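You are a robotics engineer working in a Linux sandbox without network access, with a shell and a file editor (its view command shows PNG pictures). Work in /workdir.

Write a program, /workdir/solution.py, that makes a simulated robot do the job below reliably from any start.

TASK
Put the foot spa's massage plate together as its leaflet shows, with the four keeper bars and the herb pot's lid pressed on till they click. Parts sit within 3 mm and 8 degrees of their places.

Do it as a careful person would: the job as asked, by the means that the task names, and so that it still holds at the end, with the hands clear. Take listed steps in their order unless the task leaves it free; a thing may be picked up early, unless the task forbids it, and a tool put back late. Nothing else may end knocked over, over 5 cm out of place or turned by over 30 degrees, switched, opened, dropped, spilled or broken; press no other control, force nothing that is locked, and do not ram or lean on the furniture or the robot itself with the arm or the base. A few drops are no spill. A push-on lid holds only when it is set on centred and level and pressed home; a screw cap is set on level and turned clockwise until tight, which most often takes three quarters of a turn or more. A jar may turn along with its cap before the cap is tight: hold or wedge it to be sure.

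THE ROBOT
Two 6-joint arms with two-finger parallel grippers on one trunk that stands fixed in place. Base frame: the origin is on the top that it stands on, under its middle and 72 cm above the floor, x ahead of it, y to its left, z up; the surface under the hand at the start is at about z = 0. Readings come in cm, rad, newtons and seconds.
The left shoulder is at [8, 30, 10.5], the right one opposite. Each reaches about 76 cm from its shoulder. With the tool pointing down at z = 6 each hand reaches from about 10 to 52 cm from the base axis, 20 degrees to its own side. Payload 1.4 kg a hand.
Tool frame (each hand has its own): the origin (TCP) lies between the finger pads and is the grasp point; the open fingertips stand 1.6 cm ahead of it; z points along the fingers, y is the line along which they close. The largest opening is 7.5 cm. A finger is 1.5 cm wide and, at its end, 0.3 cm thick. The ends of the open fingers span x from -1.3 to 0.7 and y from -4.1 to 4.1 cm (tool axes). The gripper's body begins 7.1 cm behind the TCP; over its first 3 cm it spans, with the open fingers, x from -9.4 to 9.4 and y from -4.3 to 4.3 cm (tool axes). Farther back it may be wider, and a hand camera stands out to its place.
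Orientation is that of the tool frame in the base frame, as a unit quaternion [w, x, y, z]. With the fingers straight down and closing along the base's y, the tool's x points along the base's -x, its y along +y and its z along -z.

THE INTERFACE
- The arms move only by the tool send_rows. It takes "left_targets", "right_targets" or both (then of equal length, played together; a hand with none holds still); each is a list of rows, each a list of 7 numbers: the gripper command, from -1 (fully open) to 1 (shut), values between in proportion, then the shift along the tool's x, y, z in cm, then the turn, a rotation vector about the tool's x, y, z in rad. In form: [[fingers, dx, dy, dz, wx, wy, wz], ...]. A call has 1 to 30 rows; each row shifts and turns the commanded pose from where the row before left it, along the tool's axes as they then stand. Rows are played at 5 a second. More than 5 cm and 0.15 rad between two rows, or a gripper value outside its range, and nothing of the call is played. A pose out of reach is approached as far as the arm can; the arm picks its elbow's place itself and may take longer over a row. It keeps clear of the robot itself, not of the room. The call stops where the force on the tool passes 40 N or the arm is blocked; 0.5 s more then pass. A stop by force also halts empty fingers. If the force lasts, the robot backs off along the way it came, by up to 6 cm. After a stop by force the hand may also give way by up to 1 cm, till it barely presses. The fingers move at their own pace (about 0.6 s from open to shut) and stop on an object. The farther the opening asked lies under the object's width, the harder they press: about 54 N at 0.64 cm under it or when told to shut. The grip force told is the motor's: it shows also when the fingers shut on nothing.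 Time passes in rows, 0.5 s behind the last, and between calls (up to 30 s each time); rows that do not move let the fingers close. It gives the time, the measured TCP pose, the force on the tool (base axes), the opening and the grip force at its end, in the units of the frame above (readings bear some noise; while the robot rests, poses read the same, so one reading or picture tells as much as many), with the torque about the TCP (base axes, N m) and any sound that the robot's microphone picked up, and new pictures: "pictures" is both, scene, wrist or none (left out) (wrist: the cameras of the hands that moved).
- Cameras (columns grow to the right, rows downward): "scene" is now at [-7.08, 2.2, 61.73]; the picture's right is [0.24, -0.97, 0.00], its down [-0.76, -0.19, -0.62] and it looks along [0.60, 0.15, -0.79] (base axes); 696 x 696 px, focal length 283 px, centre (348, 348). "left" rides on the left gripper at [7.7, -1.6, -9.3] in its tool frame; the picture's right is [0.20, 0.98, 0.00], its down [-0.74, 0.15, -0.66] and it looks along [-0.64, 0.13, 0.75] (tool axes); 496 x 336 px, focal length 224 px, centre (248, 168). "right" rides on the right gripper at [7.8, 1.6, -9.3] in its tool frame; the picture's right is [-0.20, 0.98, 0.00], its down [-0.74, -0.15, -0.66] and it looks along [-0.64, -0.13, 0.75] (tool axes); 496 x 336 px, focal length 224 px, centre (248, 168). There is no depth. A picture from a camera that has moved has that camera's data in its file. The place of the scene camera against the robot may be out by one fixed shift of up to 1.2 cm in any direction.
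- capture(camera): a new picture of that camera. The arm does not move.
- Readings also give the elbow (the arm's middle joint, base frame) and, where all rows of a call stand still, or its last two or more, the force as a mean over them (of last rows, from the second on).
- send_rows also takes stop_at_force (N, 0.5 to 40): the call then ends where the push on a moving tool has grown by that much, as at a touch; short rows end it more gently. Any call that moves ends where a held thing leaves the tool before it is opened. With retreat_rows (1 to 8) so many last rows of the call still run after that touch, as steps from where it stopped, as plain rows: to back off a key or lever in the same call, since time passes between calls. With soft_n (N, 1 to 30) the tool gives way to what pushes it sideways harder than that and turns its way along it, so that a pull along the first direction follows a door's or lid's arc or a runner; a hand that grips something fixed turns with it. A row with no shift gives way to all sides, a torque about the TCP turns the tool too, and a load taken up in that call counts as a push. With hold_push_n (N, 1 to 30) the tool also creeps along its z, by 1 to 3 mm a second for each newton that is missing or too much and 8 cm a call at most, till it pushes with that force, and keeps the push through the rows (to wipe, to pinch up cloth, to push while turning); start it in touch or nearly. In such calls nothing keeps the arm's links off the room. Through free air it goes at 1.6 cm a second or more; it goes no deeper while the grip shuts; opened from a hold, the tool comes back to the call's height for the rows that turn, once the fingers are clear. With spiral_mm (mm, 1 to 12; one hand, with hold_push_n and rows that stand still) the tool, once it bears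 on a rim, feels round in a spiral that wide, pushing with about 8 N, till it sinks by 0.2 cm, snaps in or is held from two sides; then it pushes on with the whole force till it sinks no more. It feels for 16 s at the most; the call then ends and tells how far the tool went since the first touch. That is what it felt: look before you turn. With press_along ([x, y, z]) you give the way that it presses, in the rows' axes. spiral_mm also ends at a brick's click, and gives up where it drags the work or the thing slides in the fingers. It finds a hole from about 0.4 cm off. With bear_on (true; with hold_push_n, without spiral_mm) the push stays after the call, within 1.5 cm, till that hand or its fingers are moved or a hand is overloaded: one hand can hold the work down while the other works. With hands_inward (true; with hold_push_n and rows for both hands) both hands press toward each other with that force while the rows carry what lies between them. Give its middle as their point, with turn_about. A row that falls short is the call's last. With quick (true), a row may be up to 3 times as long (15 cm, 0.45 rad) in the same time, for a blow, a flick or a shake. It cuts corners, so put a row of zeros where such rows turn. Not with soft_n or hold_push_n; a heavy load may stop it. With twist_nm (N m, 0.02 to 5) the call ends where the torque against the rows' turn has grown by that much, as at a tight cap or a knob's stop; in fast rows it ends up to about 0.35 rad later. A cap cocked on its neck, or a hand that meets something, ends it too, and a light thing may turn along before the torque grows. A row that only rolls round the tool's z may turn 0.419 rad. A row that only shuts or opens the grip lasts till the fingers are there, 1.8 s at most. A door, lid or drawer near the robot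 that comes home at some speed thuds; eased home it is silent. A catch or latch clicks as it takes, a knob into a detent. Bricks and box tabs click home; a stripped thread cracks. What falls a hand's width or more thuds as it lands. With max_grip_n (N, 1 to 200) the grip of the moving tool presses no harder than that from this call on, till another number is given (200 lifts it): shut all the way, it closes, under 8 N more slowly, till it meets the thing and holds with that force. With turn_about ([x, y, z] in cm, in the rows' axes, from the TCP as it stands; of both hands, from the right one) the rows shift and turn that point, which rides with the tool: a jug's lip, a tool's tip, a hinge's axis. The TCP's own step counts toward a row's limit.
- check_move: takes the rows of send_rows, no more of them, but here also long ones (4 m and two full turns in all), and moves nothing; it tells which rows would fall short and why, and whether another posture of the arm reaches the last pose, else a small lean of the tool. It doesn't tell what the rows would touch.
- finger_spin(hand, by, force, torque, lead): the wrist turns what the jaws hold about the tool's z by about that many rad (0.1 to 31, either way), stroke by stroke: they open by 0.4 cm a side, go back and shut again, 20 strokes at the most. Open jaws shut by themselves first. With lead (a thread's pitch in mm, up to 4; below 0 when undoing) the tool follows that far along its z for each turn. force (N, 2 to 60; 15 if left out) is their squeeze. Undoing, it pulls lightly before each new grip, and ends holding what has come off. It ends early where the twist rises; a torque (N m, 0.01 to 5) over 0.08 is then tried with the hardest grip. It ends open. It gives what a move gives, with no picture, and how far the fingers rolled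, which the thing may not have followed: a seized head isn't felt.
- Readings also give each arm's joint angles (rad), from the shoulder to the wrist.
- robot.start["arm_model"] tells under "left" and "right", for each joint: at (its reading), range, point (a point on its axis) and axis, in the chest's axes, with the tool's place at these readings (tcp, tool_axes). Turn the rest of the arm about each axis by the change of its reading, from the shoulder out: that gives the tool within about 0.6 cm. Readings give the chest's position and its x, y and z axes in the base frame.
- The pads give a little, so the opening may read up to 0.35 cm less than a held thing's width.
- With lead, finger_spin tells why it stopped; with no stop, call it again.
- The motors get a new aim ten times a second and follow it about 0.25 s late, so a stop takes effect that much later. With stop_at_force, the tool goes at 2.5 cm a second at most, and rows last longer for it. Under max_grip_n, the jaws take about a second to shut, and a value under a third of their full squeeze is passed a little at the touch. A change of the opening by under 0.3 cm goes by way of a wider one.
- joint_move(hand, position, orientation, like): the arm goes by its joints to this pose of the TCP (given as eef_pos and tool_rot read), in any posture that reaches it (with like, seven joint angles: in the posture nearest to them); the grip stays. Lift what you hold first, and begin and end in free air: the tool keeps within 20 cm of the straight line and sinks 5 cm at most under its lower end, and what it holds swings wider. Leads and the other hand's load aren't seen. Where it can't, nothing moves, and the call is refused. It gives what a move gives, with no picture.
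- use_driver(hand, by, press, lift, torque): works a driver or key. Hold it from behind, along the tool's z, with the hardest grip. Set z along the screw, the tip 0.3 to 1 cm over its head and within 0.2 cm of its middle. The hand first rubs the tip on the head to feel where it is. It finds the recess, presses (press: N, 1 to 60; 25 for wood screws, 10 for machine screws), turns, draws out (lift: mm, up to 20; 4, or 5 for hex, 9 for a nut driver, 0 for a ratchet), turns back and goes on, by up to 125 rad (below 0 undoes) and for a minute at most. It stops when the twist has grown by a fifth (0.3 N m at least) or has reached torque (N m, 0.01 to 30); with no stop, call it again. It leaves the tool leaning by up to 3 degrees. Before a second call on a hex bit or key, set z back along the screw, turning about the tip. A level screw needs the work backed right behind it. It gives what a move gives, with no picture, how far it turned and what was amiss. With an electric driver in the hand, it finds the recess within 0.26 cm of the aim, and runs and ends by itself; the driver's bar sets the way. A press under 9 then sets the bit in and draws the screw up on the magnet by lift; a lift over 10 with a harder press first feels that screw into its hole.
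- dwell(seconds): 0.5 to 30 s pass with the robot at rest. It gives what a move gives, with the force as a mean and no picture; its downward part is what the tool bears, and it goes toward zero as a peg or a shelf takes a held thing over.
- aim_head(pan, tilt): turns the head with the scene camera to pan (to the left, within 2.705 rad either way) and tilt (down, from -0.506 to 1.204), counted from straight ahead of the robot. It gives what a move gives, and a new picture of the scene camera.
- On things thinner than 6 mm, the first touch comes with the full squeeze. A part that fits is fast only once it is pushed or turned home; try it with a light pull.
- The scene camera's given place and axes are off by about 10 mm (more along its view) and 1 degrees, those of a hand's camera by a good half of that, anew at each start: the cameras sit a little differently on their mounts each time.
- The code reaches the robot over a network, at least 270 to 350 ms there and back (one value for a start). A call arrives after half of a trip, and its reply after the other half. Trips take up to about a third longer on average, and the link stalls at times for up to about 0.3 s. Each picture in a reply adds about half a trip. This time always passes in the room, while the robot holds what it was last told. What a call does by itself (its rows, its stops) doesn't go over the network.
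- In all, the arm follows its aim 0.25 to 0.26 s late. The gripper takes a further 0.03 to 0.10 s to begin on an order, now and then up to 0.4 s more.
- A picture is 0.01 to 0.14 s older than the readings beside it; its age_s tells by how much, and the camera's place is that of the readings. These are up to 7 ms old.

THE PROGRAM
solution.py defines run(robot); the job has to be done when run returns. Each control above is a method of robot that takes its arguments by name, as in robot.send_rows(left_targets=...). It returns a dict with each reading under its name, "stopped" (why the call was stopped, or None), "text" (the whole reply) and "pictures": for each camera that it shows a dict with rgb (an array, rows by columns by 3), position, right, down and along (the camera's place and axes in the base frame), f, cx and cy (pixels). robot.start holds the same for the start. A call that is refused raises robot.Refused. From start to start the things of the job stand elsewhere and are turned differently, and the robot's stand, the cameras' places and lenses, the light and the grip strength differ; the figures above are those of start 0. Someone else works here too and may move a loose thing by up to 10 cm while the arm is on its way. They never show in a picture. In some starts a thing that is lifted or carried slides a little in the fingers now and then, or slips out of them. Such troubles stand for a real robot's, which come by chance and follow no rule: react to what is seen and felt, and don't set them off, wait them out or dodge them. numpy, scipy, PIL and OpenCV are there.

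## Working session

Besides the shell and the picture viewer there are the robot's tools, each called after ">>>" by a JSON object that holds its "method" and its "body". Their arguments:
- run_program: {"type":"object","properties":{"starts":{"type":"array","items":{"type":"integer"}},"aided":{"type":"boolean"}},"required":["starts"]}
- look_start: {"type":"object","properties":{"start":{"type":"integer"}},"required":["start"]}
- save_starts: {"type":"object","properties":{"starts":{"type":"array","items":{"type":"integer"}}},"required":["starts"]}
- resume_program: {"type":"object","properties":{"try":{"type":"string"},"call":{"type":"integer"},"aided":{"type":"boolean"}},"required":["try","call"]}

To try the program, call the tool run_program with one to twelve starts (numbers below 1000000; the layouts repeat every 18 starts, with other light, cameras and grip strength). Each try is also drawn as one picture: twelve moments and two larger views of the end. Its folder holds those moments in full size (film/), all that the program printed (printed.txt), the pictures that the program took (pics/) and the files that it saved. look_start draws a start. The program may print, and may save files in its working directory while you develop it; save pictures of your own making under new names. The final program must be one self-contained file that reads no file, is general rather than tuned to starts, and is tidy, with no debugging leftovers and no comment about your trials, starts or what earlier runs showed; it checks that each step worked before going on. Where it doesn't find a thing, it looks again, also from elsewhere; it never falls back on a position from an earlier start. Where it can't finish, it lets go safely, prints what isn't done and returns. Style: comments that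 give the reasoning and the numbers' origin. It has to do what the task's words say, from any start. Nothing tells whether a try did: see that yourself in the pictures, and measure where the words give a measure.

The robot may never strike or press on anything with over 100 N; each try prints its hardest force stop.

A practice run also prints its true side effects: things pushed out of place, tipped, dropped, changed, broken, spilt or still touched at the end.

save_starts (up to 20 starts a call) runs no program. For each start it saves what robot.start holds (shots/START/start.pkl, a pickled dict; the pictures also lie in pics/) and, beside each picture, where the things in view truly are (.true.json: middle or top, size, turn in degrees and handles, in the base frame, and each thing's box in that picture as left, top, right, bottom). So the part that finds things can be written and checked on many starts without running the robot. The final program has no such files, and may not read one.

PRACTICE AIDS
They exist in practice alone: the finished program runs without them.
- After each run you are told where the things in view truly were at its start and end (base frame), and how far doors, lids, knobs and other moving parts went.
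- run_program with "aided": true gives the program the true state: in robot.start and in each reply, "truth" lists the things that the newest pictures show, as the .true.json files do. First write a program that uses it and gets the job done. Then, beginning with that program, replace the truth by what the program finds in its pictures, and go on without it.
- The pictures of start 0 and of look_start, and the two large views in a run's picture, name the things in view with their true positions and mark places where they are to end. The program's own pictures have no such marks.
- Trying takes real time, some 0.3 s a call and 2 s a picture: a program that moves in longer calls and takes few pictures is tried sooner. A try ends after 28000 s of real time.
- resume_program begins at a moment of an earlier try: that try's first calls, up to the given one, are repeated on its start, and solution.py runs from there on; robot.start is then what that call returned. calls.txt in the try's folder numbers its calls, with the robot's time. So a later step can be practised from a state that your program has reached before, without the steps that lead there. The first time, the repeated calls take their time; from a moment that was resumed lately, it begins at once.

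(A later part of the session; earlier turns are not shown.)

```bash
cd /workdir; cat stub.py; cat dev.py; grep -n "def blobs" -A28 src/i_survey.py; ls runs/034 runs/034/*/ | head -40
```

```text
import sys; sys.path.insert(0,'/workdir')
from dev import run
import os; os.environ["OMP_NUM_THREADS"]="1"; os.environ["OPENBLAS_NUM_THREADS"]="1"
import sys,pickle,time,traceback,shutil; sys.path.insert(0,'/workdir')
import sol
from sol import *
cv2.setNumThreads(1)
SPY=[None];F=[None]
def say(*a):
    if F[0] is None: F[0]=open('notes.txt','w')
    print(*a,file=F[0],flush=True)
class Spy:
    def __init__(s,robot): s.r=robot;s.start=robot.start;s.Refused=robot.Refused;s.f=open('log.pk','wb');s.n=0;s.last=robot.start;s.dump(('start',robot.start));s.truth=robot.start.get('truth');s.t=0;SPY[0]=s
    def dump(s,x): pickle.dump(x,s.f);s.f.flush()
    def __getattr__(s,name):
        def call(**kw):
            if os.path.exists('/workdir/LIMIT') and s.n>=int(open('/workdir/LIMIT').read()): raise RuntimeError('limit')
            try: r=getattr(s.r,name)(**kw)
            except s.Refused as e: say('  REFUSED',name,e);raise
            s.n+=1;s.dump(('call',s.n,name,kw,r));s.last=r;s.t=r.get('t',s.t)
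            if r.get('truth'): s.truth=r['truth']
            extra=[f'{k}: {v}' for k,v in r.items() if k in('heard','stopped') and v]
            extra+=[l[:160] for l in r['text'].split('\n') if 'out of reach' in l or 'fall short' in l]
            if extra: say(f'    [{s.n} t{s.t}]',*extra)
            return r
        return call
def tw(e): return '('+' '.join(f'{x:.1f}' for x in e[:3]*10)+' | '+' '.join(f'{x:.1f}' for x in e[3:]/DEG)+')'
def at(T): return '['+' '.join(f'{x:.1f}' for x in T[:3,3])+']'
def posture(arm,T):
    q=arm.body.angles_for(T);return f'tilt {np.arccos(min(1,-T[2,2]))/DEG:.0f} pitch {180-q[1:4].sum()/DEG:.0f} side {q[4]/DEG-90:.0f} roll {q[5]/DEG:.0f}'
LAST=[]
_refine=sol.refine
def refine(view,shape,T,expected,*a,**k):
    f=_refine(view,shape,T,expected,*a,**k);f.shape=shape;f.exp=expected;LAST.append(f);return f
sol.refine=refine
def name_of(shape): return 'keeper bar' if shape is BAR_ON_SIDE else next((k.name for k in STEPS if k.shape is shape),'plate')
def logfit(what,arm,view,fit,VT=None):
    s=SPY[0];s.dump(('fit',s.n,what,arm.side,name_of(getattr(fit,'shape',None)),view.T if VT is None else VT,fit.T,getattr(fit,'exp',fit.T),arm.mount,arm.width,fit.share))
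def wrap(cls,name,static=False):
    def deco(f):
        old=getattr(cls,name)
        def new(*a,**k): return f(old,*a,**k)
        setattr(cls,name,staticmethod(new) if static else new)
    return deco
def best(): return max(LAST,key=lambda f:f.share,default=Fit(np.eye(4),0,0,None))
def nearest(T): return min(LAST,key=lambda f:norm(twist_between(f.T,T)*[1,1,.1,3,3,3]),default=Fit(T,0,0,None))
@wrap(Bench,'fix')
def _(old,self,arm,view,model):
    LAST.clear();before=arm.tool;VT=view.T;ok=old(self,arm,view,model);f=best();logfit('fix',arm,view,f,VT)
    say(f'   {SPY[0].n} fix {arm.side[0]} {f.share:.2f}/{f.count}',tw(twist_between(before,arm.tool)) if ok else 'NO');return ok
ARM=[None,None]
@wrap(Bench,'look')
def _(old,self,arm): ARM[:]=arm,old(self,arm);return ARM[1]
@wrap(Bench,'sight')
def _(old,self,arm,part,view):
    LAST.clear();before=part.T;ok=old(self,arm,part,view);f=nearest(part.T) if ok else best();logfit('sight',arm,view,f)
    say(f'   {SPY[0].n} sight {part.kind.name} {f.share:.2f}/{f.count}',(tw(twist_between(before,part.kind.like(part.T,before)))+at(part.T)+('' if part.upright else ' NOT UPRIGHT')) if ok else 'NO');return ok
@wrap(Bench,'find_in_hand',True)
def _(old,arm,view,*a):
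    LAST.clear();before=arm.hold;ok=old(arm,view,*a);f=nearest(arm.tool@arm.hold) if ok else best();logfit('hand',arm,view,f)
    say(f'   {SPY[0].n} hand {f.share:.2f}/{f.count}',tw(twist_between(before,arm.load.kind.like(arm.hold,before))) if ok else 'NO');return ok
@wrap(Bench,'shows_seated')
def _(old,self,arm,view,seat,*a):
    LAST.clear();ok=old(self,arm,view,seat,*a);f=best();logfit('check',arm,view,f)
    say(f'   {SPY[0].n} check {f.share:.2f}/{f.count}',tw(twist_between(seat.kind.like(seat.T,f.T),f.T)),ok or 'NO');return ok
@wrap(Bench,'spot')
def _(old,self,*a,**k):
    n=len(self.loose);old(self,*a,**k);say(f'  {SPY[0].n} spot',*[p.kind.name.split()[-1 if p.kind in(BAR,POT,LID) else 0]+at(p.T) for p in self.loose[n:]],'| missing',*[k.name for k in STEPS if self.missing(k)>0])
@wrap(Arm,'settle')
def _(old,self,T,*a,**k):
    n=SPY[0].n;old(self,T,*a,**k);say(f'   settled in {SPY[0].n-n}',tw(twist_between(T,self.tool)))
@wrap(Arm,'sink')
def _(old,self,T):
    n=SPY[0].n;old(self,T);say(f'   sunk in {SPY[0].n-n}',tw(twist_between(T,self.tool)))
@wrap(Job,'take')
def _(old,self,arm,part,T):
    say(f'{SPY[0].n} t{SPY[0].t:.0f} TAKE {part.kind.name} {arm.side} {at(part.T)}',posture(arm,T),f'gap {arm.opening-part.kind.width:.1f}',('at %.1f'%((inv(T)@part.T)[0,3]))*(part.kind is BAR));old(self,arm,part,T);say(f'   width {arm.width}')
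@wrap(Job,'lower',True)
def _(old,arm,kind,T):
    n=SPY[0].n;say(f'  {n} lower {at(T@arm.hold if arm.load else T)}',posture(arm,T),tw(twist_between(T,arm.tool)));ok=old(arm,kind,T)
    say(f'   lowered in {SPY[0].n-n}',tw(twist_between(T,arm.tool)),SPY[0].last.get(arm.side+'_force'),ok or 'FAILED');return ok
@wrap(Job,'inspect')
def _(old,self,seat):
    was=seat.filled;say(f'{SPY[0].n} t{SPY[0].t:.0f} INSPECT {seat.kind.name} {at(seat.T)} filled={was}');r=old(self,seat)
    if seat.filled!=was: say(f'{SPY[0].n} >> seat CHANGED to filled={seat.filled}')
    return r
for nm in('set_down','roll','press','drag','recover','search','calibrate'):
    def mk(nm):
        @wrap(Job,nm)
        def _(old,self,*a,**k):
            if nm!='calibrate' or len(a[0].body.sightings)<3: say(f'{SPY[0].n} t{SPY[0].t:.0f} {nm.upper()}')
            return old(self,*a,**k)
    mk(nm)
def _print(*a): say(f'{SPY[0].n} t{SPY[0].t:.0f} >>',*a);print(f'[{SPY[0].n}]',*a)
sol.print=_print
def run(robot):
    shutil.copy('/workdir/sol.py','sol_used.py')
    t=time.process_time()
    try: sol.run(Spy(robot))
    except Exception: say(traceback.format_exc());print(traceback.format_exc()[-500:])
    say('cpu',time.process_time()-t,'t',SPY[0].t)
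# ---- staged accidents, chosen by the start number's thousands
def stage(job,kind,targets,drop=.3,pitches=None):
    b=job.bench;part=min((p for p in b.loose if p.kind is kind),key=lambda p:abs(p.T[1,3]-targets[0][1,3]));keep=kind.grips,kind.shallowness
    if pitches:
        idx=[i for i in range(len(kind.grips)) if (i%15)*7-49 in pitches];kind.grips,kind.shallowness=kind.grips[idx],kind.shallowness[idx]
    job.onward=lambda part:({a:np.full(len(kind.grips),0. if a.side==('left' if targets[0][1,3]>0 else 'right') or abs(targets[0][1,3])<15 else 9.) for a in job.arms},99)
    arm,T=job.approach(part);job.take(arm,part,T);kind.grips,kind.shallowness=keep;del job.onward
    poses=shifted((np.array(targets)[:,None]@kind.spins@inv(arm.hold)).reshape(-1,4,4),drop*EZ)
    cost=awkwardness(arm,poses,[kind.width+.3],b.ground,b.blocks());say('STAGE',kind.name,cost.min())
    if not np.isfinite(cost.min()): return job.set_down(arm)
    P=poses[cost.argmin()];job.go(arm,shifted(P,3*EZ));b.look(arm);arm.settle(P,.15);part.T=shifted(job.let_go(arm),-drop*EZ);b.loose.append(part)
def lying(job,kind,x,y): return [job.bench.plate@pose((x,y,kind.size[2]))@turns(2,a*DEG)@turns(0,np.pi/2) for a in range(0,360,15)]
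def flat(job,kind,x,y,z,yaw): return [job.bench.plate@level_pose(kind,(x,y,z+kind.height),yaw*DEG)]
def clear_spot(job,kind):
    s=job.bench.stages(Part(kind,np.eye(4)));g=clearance(s,kind.balls,job.bench.blocks());p=s[np.argmax(g-.02*np.abs(np.abs(s[:,1,3])-15))];return apply(inv(job.bench.plate),p[:3,3])[:2]
SCEN={1:lambda j:(stage(j,POT,lying(j,POT,*clear_spot(j,POT)),.2,(-42,42,-49,49)),stage(j,PUMICE,lying(j,PUMICE,*clear_spot(j,PUMICE)),.2,(-42,42,-49,49)),
        stage(j,TEAL,flat(j,TEAL,0,-17.2,0,0),1.6)),
      2:lambda j:(stage(j,BROWN,flat(j,BROWN,0,9.4,SLAB,0),2.2),stage(j,BAR,flat(j,BAR,0,-3.3,SLAB,0),2.4),stage(j,LID,flat(j,LID,-3,-8,SLAB,0),3.5),stage(j,ORANGE,flat(j,ORANGE,2,22,0,30),3))}
@wrap(Job,'survey')
def _(old,self):
    old(self);k=int(os.getcwd().split('start')[-1])//1000 if 'start' in os.getcwd() else int(os.environ.get('SCEN',0))
    if k in SCEN and not hasattr(self,'staged'):
        self.staged=True
        try: SCEN[k](self)
        except Trouble as e: say('staging failed',e)
        say('==== STAGED');self.recover()
def number(): return int(os.getcwd().split('start')[-1])//1000 if 'start' in os.getcwd() else int(os.environ.get('SCEN',0))
@wrap(Job,'step')
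def _(old,self):
    b=self.bench;done=self.__dict__.setdefault('tricks',set());n=len(b.filled())
    if number()==3:
        if n==3 and 1 not in done:
            done.add(1);seat=[s for s in b.filled() if s.kind is ORANGE][0];seat.filled=False;p=Part(ORANGE,seat.T);b.loose.append(p)
            arm,T=self.approach(p);self.take(arm,p,T);P=shifted(T,[1.6,0,.6]);arm.settle(shifted(P,EZ*2),.3);arm.settle(P,.3);self.let_go(arm);seat.filled=True;say('==== STAGED roller');raise Trouble('staged')
        if n==8 and 2 not in done:
            done.add(2);max((s for s in b.filled() if s.kind is BAR),key=lambda s:-abs(s.T[1,3]-b.plate[1,3])).filled=False;say('==== STAGED lost bar')
    return old(self)
JOB=[None]
@wrap(Job,'work')
def _(old,self): JOB[0]=self;return old(self)
@wrap(Job,'lower',True)
def _(old,arm,kind,T):
    J=JOB[0];done=J.__dict__.setdefault('tricks',set());n=len(J.bench.filled())
    if number()==4 and arm.load and n not in done:
        done.add(n)
        if n in(6,12): old(arm,kind,T);say('==== STAGED stop after click');raise Trouble('staged')
        if n==7: old(arm,kind,T);say('==== STAGED late click');return False
        if n==8: arm.glide((shifted(T,.4*EZ),.25));say('==== STAGED stop before click');raise Trouble('staged')
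    return old(arm,kind,T)
@wrap(Job,'fit_one')
def _(old,self,kind):
    done=self.__dict__.setdefault('tricks',set())
    if number()==4 and len(self.bench.filled())==9 and 'back' not in done:
        done.add('back');say('==== STAGED roll')
        for p in self.bench.loose:
            if p.kind is BAR: p.upright,p.on_back=False,True
    return old(self,kind)
104:def blobs(tint, plain, kind, count):
105-    """The best (score, place, yaw) of patches that have the kind's size and tint, and plain ground all round."""
106-    a, b, r, h = kind.size
107-    a, b, r = (h, r, 0) if kind.lies else (a, b, r)
108-    yaws = np.arange(0, 180, 180 if r else 3 if kind is BAR else 15) * DEG
109-    scores = []
110-    for yaw in yaws:
111-        x, y = stencil_axes(np.ceil(a + r + 3), yaw)
112-        outside = beyond(np.abs(x) - a, np.abs(y) - b) - r
113-        inner, ring = outside < 0, (1 < outside) & (outside < 2.2)
114-        # The poorest side counts: the floor beyond the table's edge has plain ground on one side, too.
115-        sides = [ring & (way > 0) for way in (y, -y, x, -x)[:4 if r else 2]]
116-        around = np.min([filtered(plain, side / side.sum()) for side in sides], axis=0)
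117-        scores.append(filtered(tint, inner / inner.sum()) + around - 1)
118-    scores, found = np.array(scores), []
119-    for _ in range(count):
120-        k, i, j = np.unravel_index(scores.argmax(), scores.shape)
121-        found.append((scores[k, i, j], TABLE[i, j], yaws[k]))
122-        x, y, _ = np.moveaxis(apply(inv(yawed(TABLE[i, j], yaws[k])), TABLE), -1, 0)
123-        scores[:, (np.abs(x) < 1.5 * (a + r)) & (np.abs(y) < b + r + 1.3)] = -1
124-    return foundls: cannot access 'runs/034': No such file or directory
ls: cannot access 'runs/034/*/': No such file or directory
```

```bash
cd /workdir; ls runs | tail -8; ls LIMIT 2>&1; md5sum solution.py sol.py
```

```text
031_start230
031_start231
031_start232
031_start233
031_start234
033_start230
034_start4003
034_start4009
ls: cannot access 'LIMIT': No such file or directory
38483ea497fd7b6b896831480ad02cf1  solution.py
122f985b9bdc37c2a58fbc21412e7215  sol.py
```

```bash
cd /workdir; for r in 034_start4003 034_start4009; do wc -l runs/$r/calls.txt; grep -n "STAGED" -B1 runs/$r/notes.txt | cut -c1-120; tail -1 runs/$r/notes.txt; ls -l --time-style=full-iso runs/$r/sol_used.py runs/$r/notes.txt; ls runs/$r/pics | wc -l; done; wc -l runs/031*/calls.txt; nproc
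```

```text
596 runs/034_start4003/calls.txt
120-   lowered in 1 (0.5 -0.4 -1.0 | 0.2 -0.5 0.1) [1.5, 0.9, 5.7] True
121:==== STAGED stop after click
--
230-   lowered in 1 (0.4 0.2 -1.4 | 0.0 -0.3 -0.3) [4.5, 0.1, 7.1] True
231:==== STAGED late click
--
348-   settled in 4 (0.5 0.7 2.2 | -0.1 -0.1 0.5)
349:==== STAGED stop before click
cpu 133.619917526 t 1461.3
-rw-r--r-- 1 agent agent  26975 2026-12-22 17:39:22.661344414 +0000 runs/034_start4003/notes.txt
-rw-r--r-- 1 agent agent 114710 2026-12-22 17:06:22.577086838 +0000 runs/034_start4003/sol_used.py
254
885 runs/034_start4009/calls.txt
119-   lowered in 1 (0.6 0.2 -0.9 | 0.0 -0.2 0.2) [1.1, 0.5, 4.0] True
120:==== STAGED stop after click
--
289-   lowered in 1 (0.7 0.3 -0.6 | -0.0 -0.4 -0.2) [0.5, -0.3, 1.9] True
290:==== STAGED late click
--
333-   settled in 2 (-0.0 -0.1 -1.2 | -0.0 -0.0 0.1)
334:==== STAGED stop before click
--
411-   457 sight brown roller 0.97/38 (-0.4 -2.5 3.8 | -11.5 0.0 1.7)[39.0 -10.4 3.4]
412:==== STAGED roll
cpu 310.76366438900004 t 2485.0
-rw-r--r-- 1 agent agent  31582 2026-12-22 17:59:30.127481230 +0000 runs/034_start4009/notes.txt
-rw-r--r-- 1 agent agent 114710 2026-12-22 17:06:22.632151117 +0000 runs/034_start4009/sol_used.py
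466
  551 runs/031_start229/calls.txt
  515 runs/031_start230/calls.txt
  374 runs/031_start231/calls.txt
  376 runs/031_start232/calls.txt
  345 runs/031_start233/calls.txt
  386 runs/031_start234/calls.txt
 2547 total
2
```

```bash
cd /workdir; echo 560 > LIMIT; cp stub.py solution.py; cp sol.py cand_035.py; rm -rf src_035; cp -r src src_035
```

```text
(no output)
```

>>> {"method": "run_program", "body": {"starts": [4003], "aided": true}}

```text
start 4003: the program ran to its end; ended at 1109 s after 482 calls; force stops 0; side effects: none; picture: runs/035_start4003/film.png
truly, at the start (base frame, cm): ribbed brown roller middle [51.4, 3.5, 2.6], turned -90.0 degrees; ribbed brown roller middle [39.4, -41.5, 2.6], turned -90.0 degrees; knobbed orange roller middle [51.4, -41.5, 2.6], turned -90.0 degrees; knobbed orange roller middle [39.4, 3.5, 2.6], turned -90.0 degrees; fluted teal roller middle [45.4, 3.5, 2.6], turned -90.0 degrees; fluted teal roller middle [45.4, -41.5, 2.6], turned -90.0 degrees; pumice disc middle [23.5, -29.3, 2.6], turned 127.0 degrees; herb pot middle [31.2, -20.0, 2.3], turned 113.0 degrees; keeper bar middle [17.6, -13.4, 1.1], turned 84.0 degrees; keeper bar middle [28.0, 2.5, 1.5], turned 139.0 degrees; keeper bar middle [21.7, -37.4, 1.5], turned -115.0 degrees; keeper bar middle [13.4, -0.9, 0.6], turned -156.0 degrees; herb pot lid middle [14.9, -20.9, 0.8], turned -127.0 degrees; yellow t-shirt middle [34.6, 25.4, 3.0]; massage plate middle [45.3, -19.0, 2.8], turned -90.0 degrees; massage work board middle [38.5, -19.0, 1.4], turned -90.0 degrees
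truly, at the end (base frame, cm): ribbed brown roller middle [40.4, -10.9, 3.3], turned -90.0 degrees; ribbed brown roller middle [40.4, -26.9, 3.3], turned -90.0 degrees; knobbed orange roller middle [45.4, -27.0, 3.3], turned -90.0 degrees; knobbed orange roller middle [45.4, -11.0, 3.3], turned -90.0 degrees; fluted teal roller middle [50.4, -11.0, 3.3], turned -90.0 degrees; fluted teal roller middle [50.4, -27.0, 3.3], turned 90.0 degrees; pumice disc middle [41.4, -19.0, 3.2], turned 168.0 degrees; herb pot middle [49.3, -19.0, 2.9], turned -76.0 degrees; keeper bar middle [45.3, -30.5, 4.5], turned 90.0 degrees; keeper bar middle [45.3, -14.5, 4.5], turned 90.0 degrees; keeper bar middle [45.3, -23.5, 4.5], turned -90.0 degrees; keeper bar middle [45.4, -7.5, 4.5], turned 90.0 degrees; herb pot lid middle [49.3, -19.0, 4.6], turned -1.0 degrees; green t-shirt middle [33.9, -61.0, 2.6]; yellow t-shirt middle [34.6, 25.4, 3.0]; massage work board middle [38.5, -19.0, 1.4], turned -90.0 degrees
[174] trouble: staged
[226] trouble: staged
[305] the keeper bar did not go in; lifting it for another try
[319] the keeper bar did not go in; lifting it for another try
[336] the keeper bar did not go in; lifting it for another try
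[475] trouble: staged
[482] done: all parts are in place; the bars and the lid clicked
```

```bash
cd /workdir; cp final_030.py solution.py; rm -f LIMIT; r=$(ls -d runs/*_start4003 | tail -1); echo $r; grep -E "STAGED|>>|INSPECT|RECOVER|PRESS|ROLL|SET_DOWN|SEARCH|DRAG|TAKE|heard|Error|cpu" $r/notes.txt | cut -c1-110
```

```text
runs/035_start4003
14 t37 TAKE brown roller right [39.1 -41.5 2.6] tilt 0 pitch 3 side -0 roll 64 gap 1.2 
46 t116 TAKE brown roller left [51.0 3.7 2.5] tilt 14 pitch 17 side -2 roll 56 gap 1.2 
70 t176 TAKE orange roller right [51.4 -41.3 2.7] tilt 6 pitch 9 side -2 roll -101 gap 1.2 
96 t231 TAKE orange roller right [39.0 3.6 2.6] tilt 9 pitch 13 side -2 roll -44 gap 1.2 
118 t276 TAKE teal roller right [45.5 -41.4 2.7] tilt 0 pitch 3 side -0 roll -102 gap 1.2 
141 t330 TAKE teal roller right [45.0 3.6 2.4] tilt 14 pitch 17 side 2 roll -47 gap 1.2 
162 t374 TAKE keeper bar right [17.3 -13.6 1.1] tilt 12 pitch 10 side 8 roll 55 gap 1.2 at 2.4
    [174 t402.8] heard: snap
==== STAGED stop after click
174 t403 >> trouble: staged
174 t403 RECOVER
178 t412 INSPECT keeper bar [45.1 -23.3 4.5] filled=False
186 t442 TAKE keeper bar right [21.6 -37.5 1.4] tilt 7 pitch 10 side -1 roll -2 gap 1.2 at 2.5
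    [202 t477.6] heard: snap
==== STAGED late click
210 t491 TAKE keeper bar right [27.6 2.6 1.5] tilt 7 pitch 11 side -1 roll 7 gap 1.2 at 2.5
==== STAGED stop before click
226 t526 >> trouble: staged
226 t526 RECOVER
230 t536 INSPECT keeper bar [44.9 -7.3 4.5] filled=False
235 t556 PRESS
235 t556 INSPECT keeper bar [45.0 -14.3 4.5] filled=True
    [243 t579.6] heard: snap
==== STAGED roll
249 t593 TAKE keeper bar right [12.9 -1.1 0.5] tilt 0 pitch 4 side -2 roll -38 gap 1.2 at -6.0
254 t606 ROLL
267 t632 TAKE keeper bar right [24.0 4.7 1.4] tilt 0 pitch 3 side -2 roll 65 gap 1.2 at -6.0
273 t647 ROLL
283 t667 TAKE keeper bar right [24.3 4.5 1.5] tilt 14 pitch 11 side 11 roll 59 gap 1.2 at 2.4
305 t712 >> the keeper bar did not go in; lifting it for another try
319 t737 >> the keeper bar did not go in; lifting it for another try
336 t770 >> the keeper bar did not go in; lifting it for another try
337 t772 SET_DOWN
345 t792 INSPECT keeper bar [44.9 -7.3 4.5] filled=False
354 t818 TAKE keeper bar right [28.1 -43.1 1.4] tilt 0 pitch 3 side -0 roll -34 gap 1.2 at -6.0
360 t833 ROLL
371 t858 TAKE keeper bar right [23.9 4.4 1.5] tilt 0 pitch 4 side -2 roll 66 gap 1.2 at -6.0
377 t874 ROLL
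388 t896 TAKE keeper bar right [24.5 4.4 1.5] tilt 7 pitch 7 side 4 roll 62 gap 1.2 at -2.5
    [404 t932.7] heard: snap
411 t945 TAKE herb pot right [30.9 -20.0 2.3] tilt 0 pitch 3 side -1 roll -72 gap 1.2 
436 t1000 TAKE pumice disc right [23.3 -29.3 2.6] tilt 7 pitch 8 side -5 roll -39 gap 1.2 
460 t1052 TAKE herb pot lid right [14.7 -21.0 0.8] tilt 7 pitch -3 side -6 roll 37 gap 1.2 
    [475 t1086.9] heard: snap
==== STAGED stop after click
475 t1087 >> trouble: staged
475 t1087 RECOVER
479 t1098 INSPECT pumice disc [41.0 -18.9 3.2] filled=True
482 t1109 >> done: all parts are in place; the bars and the lid clicked
cpu 72.370265541 t 1109.3
```

```bash
cd /workdir; cmp sol.py cand_035.py && cp sol.py solution.py && cp sol.py final_035.py; md5sum solution.py
```

```text
122f985b9bdc37c2a58fbc21412e7215  solution.py
```

>>> {"method": "run_program", "body": {"starts": [235,236,237,238,239,240]}}

```text
start 235: the program ran to its end; ended at 768 s after 330 calls; force stops 0; side effects: none; picture: runs/036_start235/film.png
truly, at the start (base frame, cm): ribbed brown roller middle [51.4, 13.5, 2.6], turned -90.0 degrees; ribbed brown roller middle [39.4, -31.5, 2.6], turned -90.0 degrees; knobbed orange roller middle [51.4, -31.5, 2.6], turned -90.0 degrees; knobbed orange roller middle [39.4, 13.5, 2.6], turned -90.0 degrees; fluted teal roller middle [45.4, 13.5, 2.6], turned -90.0 degrees; fluted teal roller middle [45.4, -31.5, 2.6], turned -90.0 degrees; pumice disc middle [12.0, 16.1, 1.7], turned -127.0 degrees; herb pot middle [16.0, -13.4, 1.4], turned 81.0 degrees; keeper bar middle [32.6, -19.7, 1.5], turned 7.0 degrees; keeper bar middle [23.5, -8.7, 1.5], turned 161.0 degrees; keeper bar middle [14.9, -25.5, 0.6], turned 11.0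 degrees; keeper bar middle [27.5, 8.2, 1.5], turned -141.0 degrees; herb pot lid middle [10.4, -0.7, 0.8], turned -143.0 degrees; yellow t-shirt middle [34.6, 35.4, 3.0]; massage plate middle [45.3, -9.0, 2.8], turned -90.0 degrees; massage work board middle [38.5, -9.0, 1.4], turned -90.0 degrees
truly, at the end (base frame, cm): ribbed brown roller middle [40.3, -1.0, 3.3], turned -90.0 degrees; ribbed brown roller middle [40.3, -17.1, 3.3], turned -89.0 degrees; knobbed orange roller middle [45.4, -16.9, 3.3], turned -90.0 degrees; knobbed orange roller middle [45.4, -1.0, 3.3], turned -90.0 degrees; fluted teal roller middle [50.4, -0.9, 3.3], turned -90.0 degrees; fluted teal roller middle [50.4, -17.0, 3.3], turned -90.0 degrees; pumice disc middle [41.4, -9.0, 3.2], turned -10.0 degrees; herb pot middle [49.3, -8.9, 2.9], turned 45.0 degrees; keeper bar middle [45.3, -13.5, 4.5], turned -90.0 degrees; keeper bar middle [45.3, -20.5, 4.5], turned 90.0 degrees; keeper bar middle [45.3, -4.5, 4.5], turned -90.0 degrees; keeper bar middle [45.3, 2.5, 4.5], turned -90.0 degrees; herb pot lid middle [49.3, -8.9, 4.6], turned 149.0 degrees; green t-shirt middle [33.9, -51.0, 2.6]; yellow t-shirt middle [34.6, 35.4, 3.0]
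done: all parts are in place; the bars and the lid clicked

start 236: the program ran to its end; ended at 775 s after 333 calls; force stops 0; side effects: none; picture: runs/036_start236/film.png
truly, at the start (base frame, cm): ribbed brown roller middle [51.4, 8.5, 2.6], turned -90.0 degrees; ribbed brown roller middle [39.4, -36.5, 2.6], turned -90.0 degrees; knobbed orange roller middle [51.4, -36.5, 2.6], turned -90.0 degrees; knobbed orange roller middle [39.4, 8.5, 2.6], turned -90.0 degrees; fluted teal roller middle [45.4, 8.5, 2.6], turned -90.0 degrees; fluted teal roller middle [45.4, -36.5, 2.6], turned -90.0 degrees; pumice disc middle [19.7, -10.7, 2.2], turned -98.0 degrees; herb pot middle [31.3, 2.0, 2.3], turned 117.0 degrees; keeper bar middle [31.7, -26.8, 1.5], turned -13.0 degrees; keeper bar middle [14.1, -7.7, 0.6], turned -178.0 degrees; keeper bar middle [25.5, 5.5, 1.5], turned 2.0 degrees; herb pot lid middle [15.8, -19.5, 0.8], turned 70.0 degrees; yellow t-shirt middle [34.6, 30.4, 3.0]; massage plate middle [45.3, -14.0, 2.8], turned -90.0 degrees; massage work board middle [38.5, -14.0, 1.4], turned -90.0 degrees; green t-shirt middle [33.9, -56.0, 2.6]
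truly, at the end (base frame, cm): ribbed brown roller middle [40.4, -6.1, 3.3], turned -90.0 degrees; ribbed brown roller middle [40.4, -22.0, 3.3], turned -90.0 degrees; knobbed orange roller middle [45.4, -22.1, 3.3], turned 90.0 degrees; knobbed orange roller middle [45.3, -6.0, 3.3], turned -91.0 degrees; fluted teal roller middle [50.4, -6.0, 3.3], turned -90.0 degrees; fluted teal roller middle [50.4, -22.0, 3.3], turned -90.0 degrees; pumice disc middle [41.4, -14.0, 3.2], turned -164.0 degrees; herb pot middle [49.4, -14.1, 2.9], turned 87.0 degrees; keeper bar middle [45.3, -2.5, 4.5], turned -90.0 degrees; keeper bar middle [45.4, -25.5, 4.5], turned 90.0 degrees; keeper bar middle [45.4, -18.5, 4.5], turned 90.0 degrees; keeper bar middle [45.3, -9.5, 4.5], turned -90.0 degrees; herb pot lid middle [49.4, -14.1, 4.6], turned -120.0 degrees; green t-shirt middle [33.9, -56.0, 2.6]; yellow t-shirt middle [34.6, 30.4, 3.0]
done: all parts are in place; the bars and the lid clicked

start 237: the program ran to its end; ended at 793 s after 334 calls; force stops 0; side effects: none; picture: runs/036_start237/film.png
truly, at the start (base frame, cm): ribbed brown roller middle [51.4, 18.5, 2.6], turned -90.0 degrees; ribbed brown roller middle [39.4, -26.5, 2.6], turned -90.0 degrees; knobbed orange roller middle [51.4, -26.5, 2.6], turned -90.0 degrees; knobbed orange roller middle [39.4, 18.5, 2.6], turned -90.0 degrees; fluted teal roller middle [45.4, 18.5, 2.6], turned -90.0 degrees; fluted teal roller middle [45.4, -26.5, 2.6], turned -90.0 degrees; pumice disc middle [31.2, 10.9, 2.6], turned 73.0 degrees; herb pot middle [32.0, -23.0, 2.3], turned 165.0 degrees; keeper bar middle [23.4, -0.7, 1.5], turned 55.0 degrees; keeper bar middle [11.1, 5.2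, 0.6], turned -172.0 degrees; keeper bar middle [16.2, -22.2, 1.1], turned 93.0 degrees; keeper bar middle [25.5, 15.5, 1.5], turned 2.0 degrees; herb pot lid middle [12.1, -10.4, 0.8], turned -9.0 degrees; yellow t-shirt middle [34.6, 40.4, 3.0]; green t-shirt middle [33.9, -46.0, 2.6]; massage plate middle [45.3, -4.0, 2.8], turned -90.0 degrees
truly, at the end (base frame, cm): ribbed brown roller middle [40.4, 4.0, 3.3], turned 90.0 degrees; ribbed brown roller middle [40.4, -12.1, 3.3], turned -90.0 degrees; knobbed orange roller middle [45.4, -12.0, 3.3], turned -90.0 degrees; knobbed orange roller middle [45.3, 4.0, 3.3], turned -90.0 degrees; fluted teal roller middle [50.4, 4.0, 3.3], turned -90.0 degrees; fluted teal roller middle [50.4, -12.0, 3.3], turned 90.0 degrees; pumice disc middle [41.4, -4.0, 3.2], turned 104.0 degrees; herb pot middle [49.4, -4.0, 2.9], turned -174.0 degrees; keeper bar middle [45.3, 7.5, 4.5], turned 90.0 degrees; keeper bar middle [45.4, -15.5, 4.5], turned 90.0 degrees; keeper bar middle [45.4, 0.5, 4.5], turned -90.0 degrees; keeper bar middle [45.4, -8.5, 4.5], turned -90.0 degrees; herb pot lid middle [49.4, -4.0, 4.6], turned -179.0 degrees; green t-shirt middle [33.9, -46.0, 2.6]; yellow t-shirt middle [34.6, 40.4, 3.0]
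done: all parts are in place; the bars and the lid clicked

start 238: the program ran to its end; ended at 906 s after 402 calls; force stops 0; side effects: none; picture: runs/036_start238/film.png
truly, at the start (base frame, cm): ribbed brown roller middle [51.4, 8.5, 2.6], turned -90.0 degrees; ribbed brown roller middle [39.4, -36.5, 2.6], turned -90.0 degrees; knobbed orange roller middle [51.4, -36.5, 2.6], turned -90.0 degrees; knobbed orange roller middle [39.4, 8.5, 2.6], turned -90.0 degrees; fluted teal roller middle [45.4, 8.5, 2.6], turned -90.0 degrees; fluted teal roller middle [45.4, -36.5, 2.6], turned -90.0 degrees; pumice disc middle [24.0, 1.4, 2.6], turned 50.0 degrees; herb pot middle [20.0, -32.1, 1.9], turned 159.0 degrees; keeper bar middle [39.3, -44.2, 0.6], turned 90.0 degrees; keeper bar middle [20.8, -6.7, 1.4], turned 93.0 degrees; keeper bar middle [32.6, -33.5, 1.5], turned 17.0 degrees; keeper bar middle [17.4, -21.8, 1.1], turned -82.0 degrees; herb pot lid middle [14.2, -12.8, 0.8], turned 139.0 degrees; yellow t-shirt middle [34.6, 30.4, 3.0]; massage plate middle [45.3, -14.0, 2.8], turned -90.0 degrees; massage work board middle [38.5, -14.0, 1.4], turned -90.0 degrees
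truly, at the end (base frame, cm): ribbed brown roller middle [40.4, -5.9, 3.3], turned -90.0 degrees; ribbed brown roller middle [40.4, -22.0, 3.3], turned -90.0 degrees; knobbed orange roller middle [45.3, -22.0, 3.3], turned -90.0 degrees; knobbed orange roller middle [45.3, -6.0, 3.3], turned -90.0 degrees; fluted teal roller middle [50.3, -6.0, 3.3], turned -90.0 degrees; fluted teal roller middle [50.4, -21.9, 3.3], turned -90.0 degrees; pumice disc middle [41.3, -13.9, 3.2], turned 77.0 degrees; herb pot middle [49.4, -14.0, 2.9], turned 128.0 degrees; keeper bar middle [45.3, -9.5, 4.5], turned 90.0 degrees; keeper bar middle [45.3, -18.5, 4.5], turned 90.0 degrees; keeper bar middle [45.3, -25.5, 4.5], turned 90.0 degrees; keeper bar middle [45.3, -2.5, 4.5], turned -90.0 degrees; herb pot lid middle [49.4, -14.0, 4.6], turned -45.0 degrees; green t-shirt middle [34.1, -55.6, 2.1]; yellow t-shirt middle [34.6, 30.4, 3.0]; folded child's t-shirt middle [59.0, -59.0, 3.1], turned -89.0 degrees
the teal roller did not go in; lifting it for another try
the keeper bar did not go in; lifting it for another try
trouble: the herb pot slipped out of the fingers
done: all parts are in place; the bars and the lid clicked

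start 239: the program ran to its end; ended at 832 s after 334 calls; force stops 0; side effects: none; picture: runs/036_start239/film.png
truly, at the start (base frame, cm): ribbed brown roller middle [46.4, 18.5, 2.6], turned -90.0 degrees; ribbed brown roller middle [34.4, -26.5, 2.6], turned -90.0 degrees; knobbed orange roller middle [46.4, -26.5, 2.6], turned -90.0 degrees; knobbed orange roller middle [34.4, 18.5, 2.6], turned -90.0 degrees; fluted teal roller middle [40.4, 18.5, 2.6], turned -90.0 degrees; fluted teal roller middle [40.4, -26.5, 2.6], turned -90.0 degrees; pumice disc middle [41.2, 26.5, 2.2], turned -90.0 degrees; herb pot middle [10.5, -0.1, 1.4], turned -167.0 degrees; keeper bar middle [11.7, -11.1, 0.6], turned -157.0 degrees; keeper bar middle [26.5, 15.5, 1.5], turned -2.0 degrees; keeper bar middle [20.5, -23.5, 1.5], turned -3.0 degrees; keeper bar middle [21.2, 6.9, 1.5], turned 178.0 degrees; herb pot lid middle [13.2, 15.1, 0.8], turned 28.0 degrees; yellow t-shirt middle [29.6, 40.4, 3.0]; green t-shirt middle [28.9, -46.0, 2.6]; folded child's t-shirt middle [54.0, -49.0, 3.1], turned -89.0 degrees
truly, at the end (base frame, cm): ribbed brown roller middle [35.3, 4.0, 3.3], turned -90.0 degrees; ribbed brown roller middle [35.4, -12.0, 3.3], turned -90.0 degrees; knobbed orange roller middle [40.3, -12.0, 3.3], turned -90.0 degrees; knobbed orange roller middle [40.4, 4.0, 3.3], turned -90.0 degrees; fluted teal roller middle [45.4, 4.1, 3.3], turned -90.0 degrees; fluted teal roller middle [45.4, -12.1, 3.3], turned 90.0 degrees; pumice disc middle [36.4, -4.0, 3.2], turned 122.0 degrees; herb pot middle [44.4, -4.0, 2.9], turned -33.0 degrees; keeper bar middle [40.3, 0.5, 4.5], turned 89.0 degrees; keeper bar middle [40.3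, 7.5, 4.5], turned 90.0 degrees; keeper bar middle [40.3, -15.5, 4.5], turned -90.0 degrees; keeper bar middle [40.3, -8.5, 4.5], turned 90.0 degrees; herb pot lid middle [44.4, -4.0, 4.6], turned -165.0 degrees; green t-shirt middle [28.9, -46.0, 2.6]; yellow t-shirt middle [29.6, 40.4, 3.0]; folded child's t-shirt middle [54.0, -49.0, 3.1], turned -89.0 degrees
trouble: the keeper bar slipped out of the fingers
done: all parts are in place; the bars and the lid clicked

start 240: the program ran to its end; ended at 773 s after 322 calls; force stops 0; side effects: none; picture: runs/036_start240/film.png
truly, at the start (base frame, cm): ribbed brown roller middle [51.4, 13.5, 2.6], turned -90.0 degrees; ribbed brown roller middle [39.4, -31.5, 2.6], turned -90.0 degrees; knobbed orange roller middle [51.4, -31.5, 2.6], turned -90.0 degrees; knobbed orange roller middle [39.4, 13.5, 2.6], turned -90.0 degrees; fluted teal roller middle [45.4, 13.5, 2.6], turned -90.0 degrees; fluted teal roller middle [45.4, -31.5, 2.6], turned -90.0 degrees; pumice disc middle [19.8, -11.5, 2.2], turned 31.0 degrees; herb pot middle [30.2, -2.4, 2.3], turned -38.0 degrees; keeper bar middle [32.8, -32.2, 1.5], turned -17.0 degrees; keeper bar middle [53.3, 26.4, 0.6], turned -109.0 degrees; keeper bar middle [20.7, -28.8, 1.2], turned 167.0 degrees; keeper bar middle [29.5, 14.8, 1.5], turned -152.0 degrees; herb pot lid middle [14.6, 0.4, 0.8], turned 106.0 degrees; yellow t-shirt middle [34.6, 35.4, 3.0]; massage plate middle [45.3, -9.0, 2.8], turned -90.0 degrees; massage work board middle [38.5, -9.0, 1.4], turned -90.0 degrees
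truly, at the end (base frame, cm): ribbed brown roller middle [40.4, -1.0, 3.3], turned 90.0 degrees; ribbed brown roller middle [40.3, -17.0, 3.3], turned -90.0 degrees; knobbed orange roller middle [45.3, -17.0, 3.3], turned -89.0 degrees; knobbed orange roller middle [45.4, -0.9, 3.3], turned -90.0 degrees; fluted teal roller middle [50.4, -0.9, 3.3], turned -90.0 degrees; fluted teal roller middle [50.4, -17.0, 3.3], turned -90.0 degrees; pumice disc middle [41.3, -9.0, 3.2], turned -34.0 degrees; herb pot middle [49.3, -8.9, 2.9], turned 81.0 degrees; keeper bar middle [45.3, -20.5, 4.5], turned -90.0 degrees; keeper bar middle [45.3, -4.5, 4.5], turned 90.0 degrees; keeper bar middle [45.3, -13.5, 4.5], turned 90.0 degrees; keeper bar middle [45.3, 2.5, 4.5], turned -89.0 degrees; herb pot lid middle [49.3, -8.9, 4.6], turned 45.0 degrees; green t-shirt middle [33.9, -51.0, 2.6]; yellow t-shirt middle [34.6, 35.4, 3.0]; folded child's t-shirt middle [59.0, -54.0, 3.1], turned -89.0 degrees
done: all parts are in place; the bars and the lid clicked
```

>>> {"method": "run_program", "body": {"starts": [241,242,243,244]}}

```text
start 241: the program ran to its end; ended at 746 s after 331 calls; force stops 0; side effects: none; picture: runs/037_start241/film.png
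truly, at the start (base frame, cm): ribbed brown roller middle [51.4, 3.5, 2.6], turned -90.0 degrees; ribbed brown roller middle [39.4, -41.5, 2.6], turned -90.0 degrees; knobbed orange roller middle [51.4, -41.5, 2.6], turned -90.0 degrees; knobbed orange roller middle [39.4, 3.5, 2.6], turned -90.0 degrees; fluted teal roller middle [45.4, 3.5, 2.6], turned -90.0 degrees; fluted teal roller middle [45.4, -41.5, 2.6], turned -90.0 degrees; pumice disc middle [23.5, -29.3, 2.6], turned 127.0 degrees; herb pot middle [31.2, -20.0, 2.3], turned 113.0 degrees; keeper bar middle [17.6, -13.4, 1.1], turned 84.0 degrees; keeper bar middle [28.0, 2.5, 1.5], turned 139.0 degrees; keeper bar middle [13.4, -0.9, 0.6], turned -156.0 degrees; herb pot lid middle [14.9, -20.9, 0.8], turned -127.0 degrees; yellow t-shirt middle [34.6, 25.4, 3.0]; massage plate middle [45.3, -19.0, 2.8], turned -90.0 degrees; massage work board middle [38.5, -19.0, 1.4], turned -90.0 degrees; massage leaflet middle [67.0, -19.0, 13.3], turned -90.0 degrees
truly, at the end (base frame, cm): ribbed brown roller middle [40.4, -11.0, 3.3], turned -90.0 degrees; ribbed brown roller middle [40.4, -27.0, 3.3], turned -90.0 degrees; knobbed orange roller middle [45.4, -27.0, 3.3], turned 90.0 degrees; knobbed orange roller middle [45.3, -11.0, 3.3], turned -90.0 degrees; fluted teal roller middle [50.4, -11.0, 3.3], turned -90.0 degrees; fluted teal roller middle [50.3, -27.1, 3.3], turned 90.0 degrees; pumice disc middle [41.4, -19.0, 3.2], turned 92.0 degrees; herb pot middle [49.4, -19.1, 2.9], turned -78.0 degrees; keeper bar middle [45.3, -23.5, 4.5], turned 90.0 degrees; keeper bar middle [45.3, -14.5, 4.5], turned 90.0 degrees; keeper bar middle [45.3, -30.5, 4.5], turned -90.0 degrees; keeper bar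 middle [45.3, -7.5, 4.5], turned 90.0 degrees; herb pot lid middle [49.4, -19.1, 4.6], turned 0.0 degrees; green t-shirt middle [33.9, -61.0, 2.6]; yellow t-shirt middle [34.6, 25.4, 3.0]; massage work board middle [38.5, -19.0, 1.4], turned -90.0 degrees
trouble: the keeper bar is not where it was seen
the keeper bar did not go in; lifting it for another try
done: all parts are in place; the bars and the lid clicked

start 242: the program ran to its end; ended at 748 s after 334 calls; force stops 0; side effects: none; picture: runs/037_start242/film.png
truly, at the start (base frame, cm): ribbed brown roller middle [51.4, 23.5, 2.6], turned -90.0 degrees; ribbed brown roller middle [39.4, -21.5, 2.6], turned -90.0 degrees; knobbed orange roller middle [51.4, -21.5, 2.6], turned -90.0 degrees; knobbed orange roller middle [39.4, 23.5, 2.6], turned -90.0 degrees; fluted teal roller middle [45.4, 23.5, 2.6], turned -90.0 degrees; fluted teal roller middle [45.4, -21.5, 2.6], turned -90.0 degrees; pumice disc middle [31.0, 17.8, 2.6], turned -118.0 degrees; herb pot middle [24.8, -4.2, 2.3], turned -35.0 degrees; keeper bar middle [31.5, -18.5, 1.5], turned 3.0 degrees; keeper bar middle [19.9, 18.2, 0.6], turned -2.0 degrees; keeper bar middle [23.4, -16.7, 1.5], turned 176.0 degrees; keeper bar middle [25.5, 20.5, 1.5], turned 2.0 degrees; herb pot lid middle [20.8, 2.8, 1.4], turned 12.0 degrees; green t-shirt middle [33.9, -41.0, 2.6]; yellow t-shirt middle [34.6, 45.4, 3.0]; folded child's t-shirt middle [59.0, -44.0, 3.1], turned -89.0 degrees
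truly, at the end (base frame, cm): ribbed brown roller middle [40.3, 9.0, 3.3], turned -90.0 degrees; ribbed brown roller middle [40.4, -7.0, 3.3], turned -90.0 degrees; knobbed orange roller middle [45.3, -7.0, 3.3], turned 91.0 degrees; knobbed orange roller middle [45.4, 9.1, 3.3], turned -90.0 degrees; fluted teal roller middle [50.4, 9.1, 3.3], turned -90.0 degrees; fluted teal roller middle [50.4, -7.0, 3.3], turned 90.0 degrees; pumice disc middle [41.4, 1.1, 3.2], turned -176.0 degrees; herb pot middle [49.3, 1.1, 2.9], turned 3.0 degrees; keeper bar middle [45.3, -3.5, 4.5], turned -90.0 degrees; keeper bar middle [45.3, 5.5, 4.5], turned 90.0 degrees; keeper bar middle [45.3, -10.5, 4.5], turned 90.0 degrees; keeper bar middle [45.3, 12.5, 4.5], turned 90.0 degrees; herb pot lid middle [49.3, 1.1, 4.6], turned -59.0 degrees; yellow t-shirt middle [34.6, 45.4, 3.0]; green t-shirt middle [33.9, -41.0, 2.6]
done: all parts are in place; the bars and the lid clicked

start 243: the program ran to its end; ended at 719 s after 313 calls; force stops 0; side effects: none; picture: runs/037_start243/film.png
truly, at the start (base frame, cm): ribbed brown roller middle [51.4, 13.5, 2.6], turned -90.0 degrees; ribbed brown roller middle [39.4, -31.5, 2.6], turned -90.0 degrees; knobbed orange roller middle [51.4, -31.5, 2.6], turned -90.0 degrees; knobbed orange roller middle [39.4, 13.5, 2.6], turned -90.0 degrees; fluted teal roller middle [45.4, 13.5, 2.6], turned -90.0 degrees; fluted teal roller middle [45.4, -31.5, 2.6], turned -90.0 degrees; pumice disc middle [14.7, -19.5, 1.7], turned 174.0 degrees; herb pot middle [20.0, -26.8, 1.9], turned -3.0 degrees; keeper bar middle [29.1, -31.6, 1.5], turned 178.0 degrees; keeper bar middle [15.0, 2.1, 0.6], turned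 -43.0 degrees; keeper bar middle [24.3, -32.6, 1.5], turned 2.0 degrees; keeper bar middle [25.9, 3.6, 1.5], turned -163.0 degrees; herb pot lid middle [16.8, -12.6, 0.8], turned 35.0 degrees; yellow t-shirt middle [34.6, 35.4, 3.0]; massage plate middle [45.3, -9.0, 2.8], turned -90.0 degrees; massage work board middle [38.5, -9.0, 1.4], turned -90.0 degrees
truly, at the end (base frame, cm): ribbed brown roller middle [40.4, -0.9, 3.3], turned 90.0 degrees; ribbed brown roller middle [40.3, -17.0, 3.3], turned -89.0 degrees; knobbed orange roller middle [45.3, -17.0, 3.3], turned -90.0 degrees; knobbed orange roller middle [45.3, -0.9, 3.3], turned -90.0 degrees; fluted teal roller middle [50.4, -1.0, 3.3], turned -90.0 degrees; fluted teal roller middle [50.4, -16.9, 3.3], turned 90.0 degrees; pumice disc middle [41.3, -9.0, 3.2], turned -84.0 degrees; herb pot middle [49.3, -8.9, 2.9], turned -169.0 degrees; keeper bar middle [45.3, -4.5, 4.5], turned -90.0 degrees; keeper bar middle [45.3, -20.5, 4.5], turned -90.0 degrees; keeper bar middle [45.3, 2.5, 4.5], turned -90.0 degrees; keeper bar middle [45.3, -13.5, 4.5], turned 90.0 degrees; herb pot lid middle [49.3, -8.9, 4.6], turned 0.0 degrees; green t-shirt middle [33.9, -51.0, 2.6]; yellow t-shirt middle [34.6, 35.4, 3.0]
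done: all parts are in place; the bars and the lid clicked

start 244: the program ran to its end; ended at 748 s after 321 calls; force stops 0; side effects: none; picture: runs/037_start244/film.png
truly, at the start (base frame, cm): ribbed brown roller middle [51.4, 23.5, 2.6], turned -90.0 degrees; ribbed brown roller middle [39.4, -21.5, 2.6], turned -90.0 degrees; knobbed orange roller middle [51.4, -21.5, 2.6], turned -90.0 degrees; knobbed orange roller middle [39.4, 23.5, 2.6], turned -90.0 degrees; fluted teal roller middle [45.4, 23.5, 2.6], turned -90.0 degrees; fluted teal roller middle [45.4, -21.5, 2.6], turned -90.0 degrees; pumice disc middle [20.2, 16.3, 2.3], turned -25.0 degrees; herb pot middle [32.8, -2.5, 2.3], turned -175.0 degrees; keeper bar middle [18.1, -5.7, 1.2], turned 102.0 degrees; keeper bar middle [19.5, 4.8, 1.2], turned -60.0 degrees; keeper bar middle [20.1, -13.4, 1.3], turned 59.0 degrees; keeper bar middle [28.5, 23.5, 1.5], turned 169.0 degrees; herb pot lid middle [14.4, -23.2, 0.8], turned 90.0 degrees; green t-shirt middle [33.9, -41.0, 2.6]; yellow t-shirt middle [34.6, 45.4, 3.0]; folded child's t-shirt middle [59.0, -44.0, 3.1], turned -89.0 degrees
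truly, at the end (base frame, cm): ribbed brown roller middle [40.3, 9.0, 3.3], turned -90.0 degrees; ribbed brown roller middle [40.4, -7.1, 3.3], turned -90.0 degrees; knobbed orange roller middle [45.4, -7.1, 3.3], turned 90.0 degrees; knobbed orange roller middle [45.4, 9.0, 3.3], turned -90.0 degrees; fluted teal roller middle [50.4, 9.1, 3.3], turned -90.0 degrees; fluted teal roller middle [50.4, -7.0, 3.3], turned -90.0 degrees; pumice disc middle [41.4, 1.0, 3.2], turned -82.0 degrees; herb pot middle [49.4, 0.9, 2.9], turned -141.0 degrees; keeper bar middle [45.4, -10.5, 4.5], turned 90.0 degrees; keeper bar middle [45.4, 5.5, 4.5], turned 90.0 degrees; keeper bar middle [45.4, -3.5, 4.5], turned -90.0 degrees; keeper bar middle [45.4, 12.5, 4.5], turned -90.0 degrees; herb pot lid middle [49.4, 0.9, 4.6], turned 149.0 degrees; yellow t-shirt middle [34.6, 45.4, 3.0]; green t-shirt middle [33.9, -41.0, 2.6]
done: all parts are in place; the bars and the lid clicked
```

```bash
cd /workdir; md5sum solution.py
```

```text
122f985b9bdc37c2a58fbc21412e7215  solution.py
```

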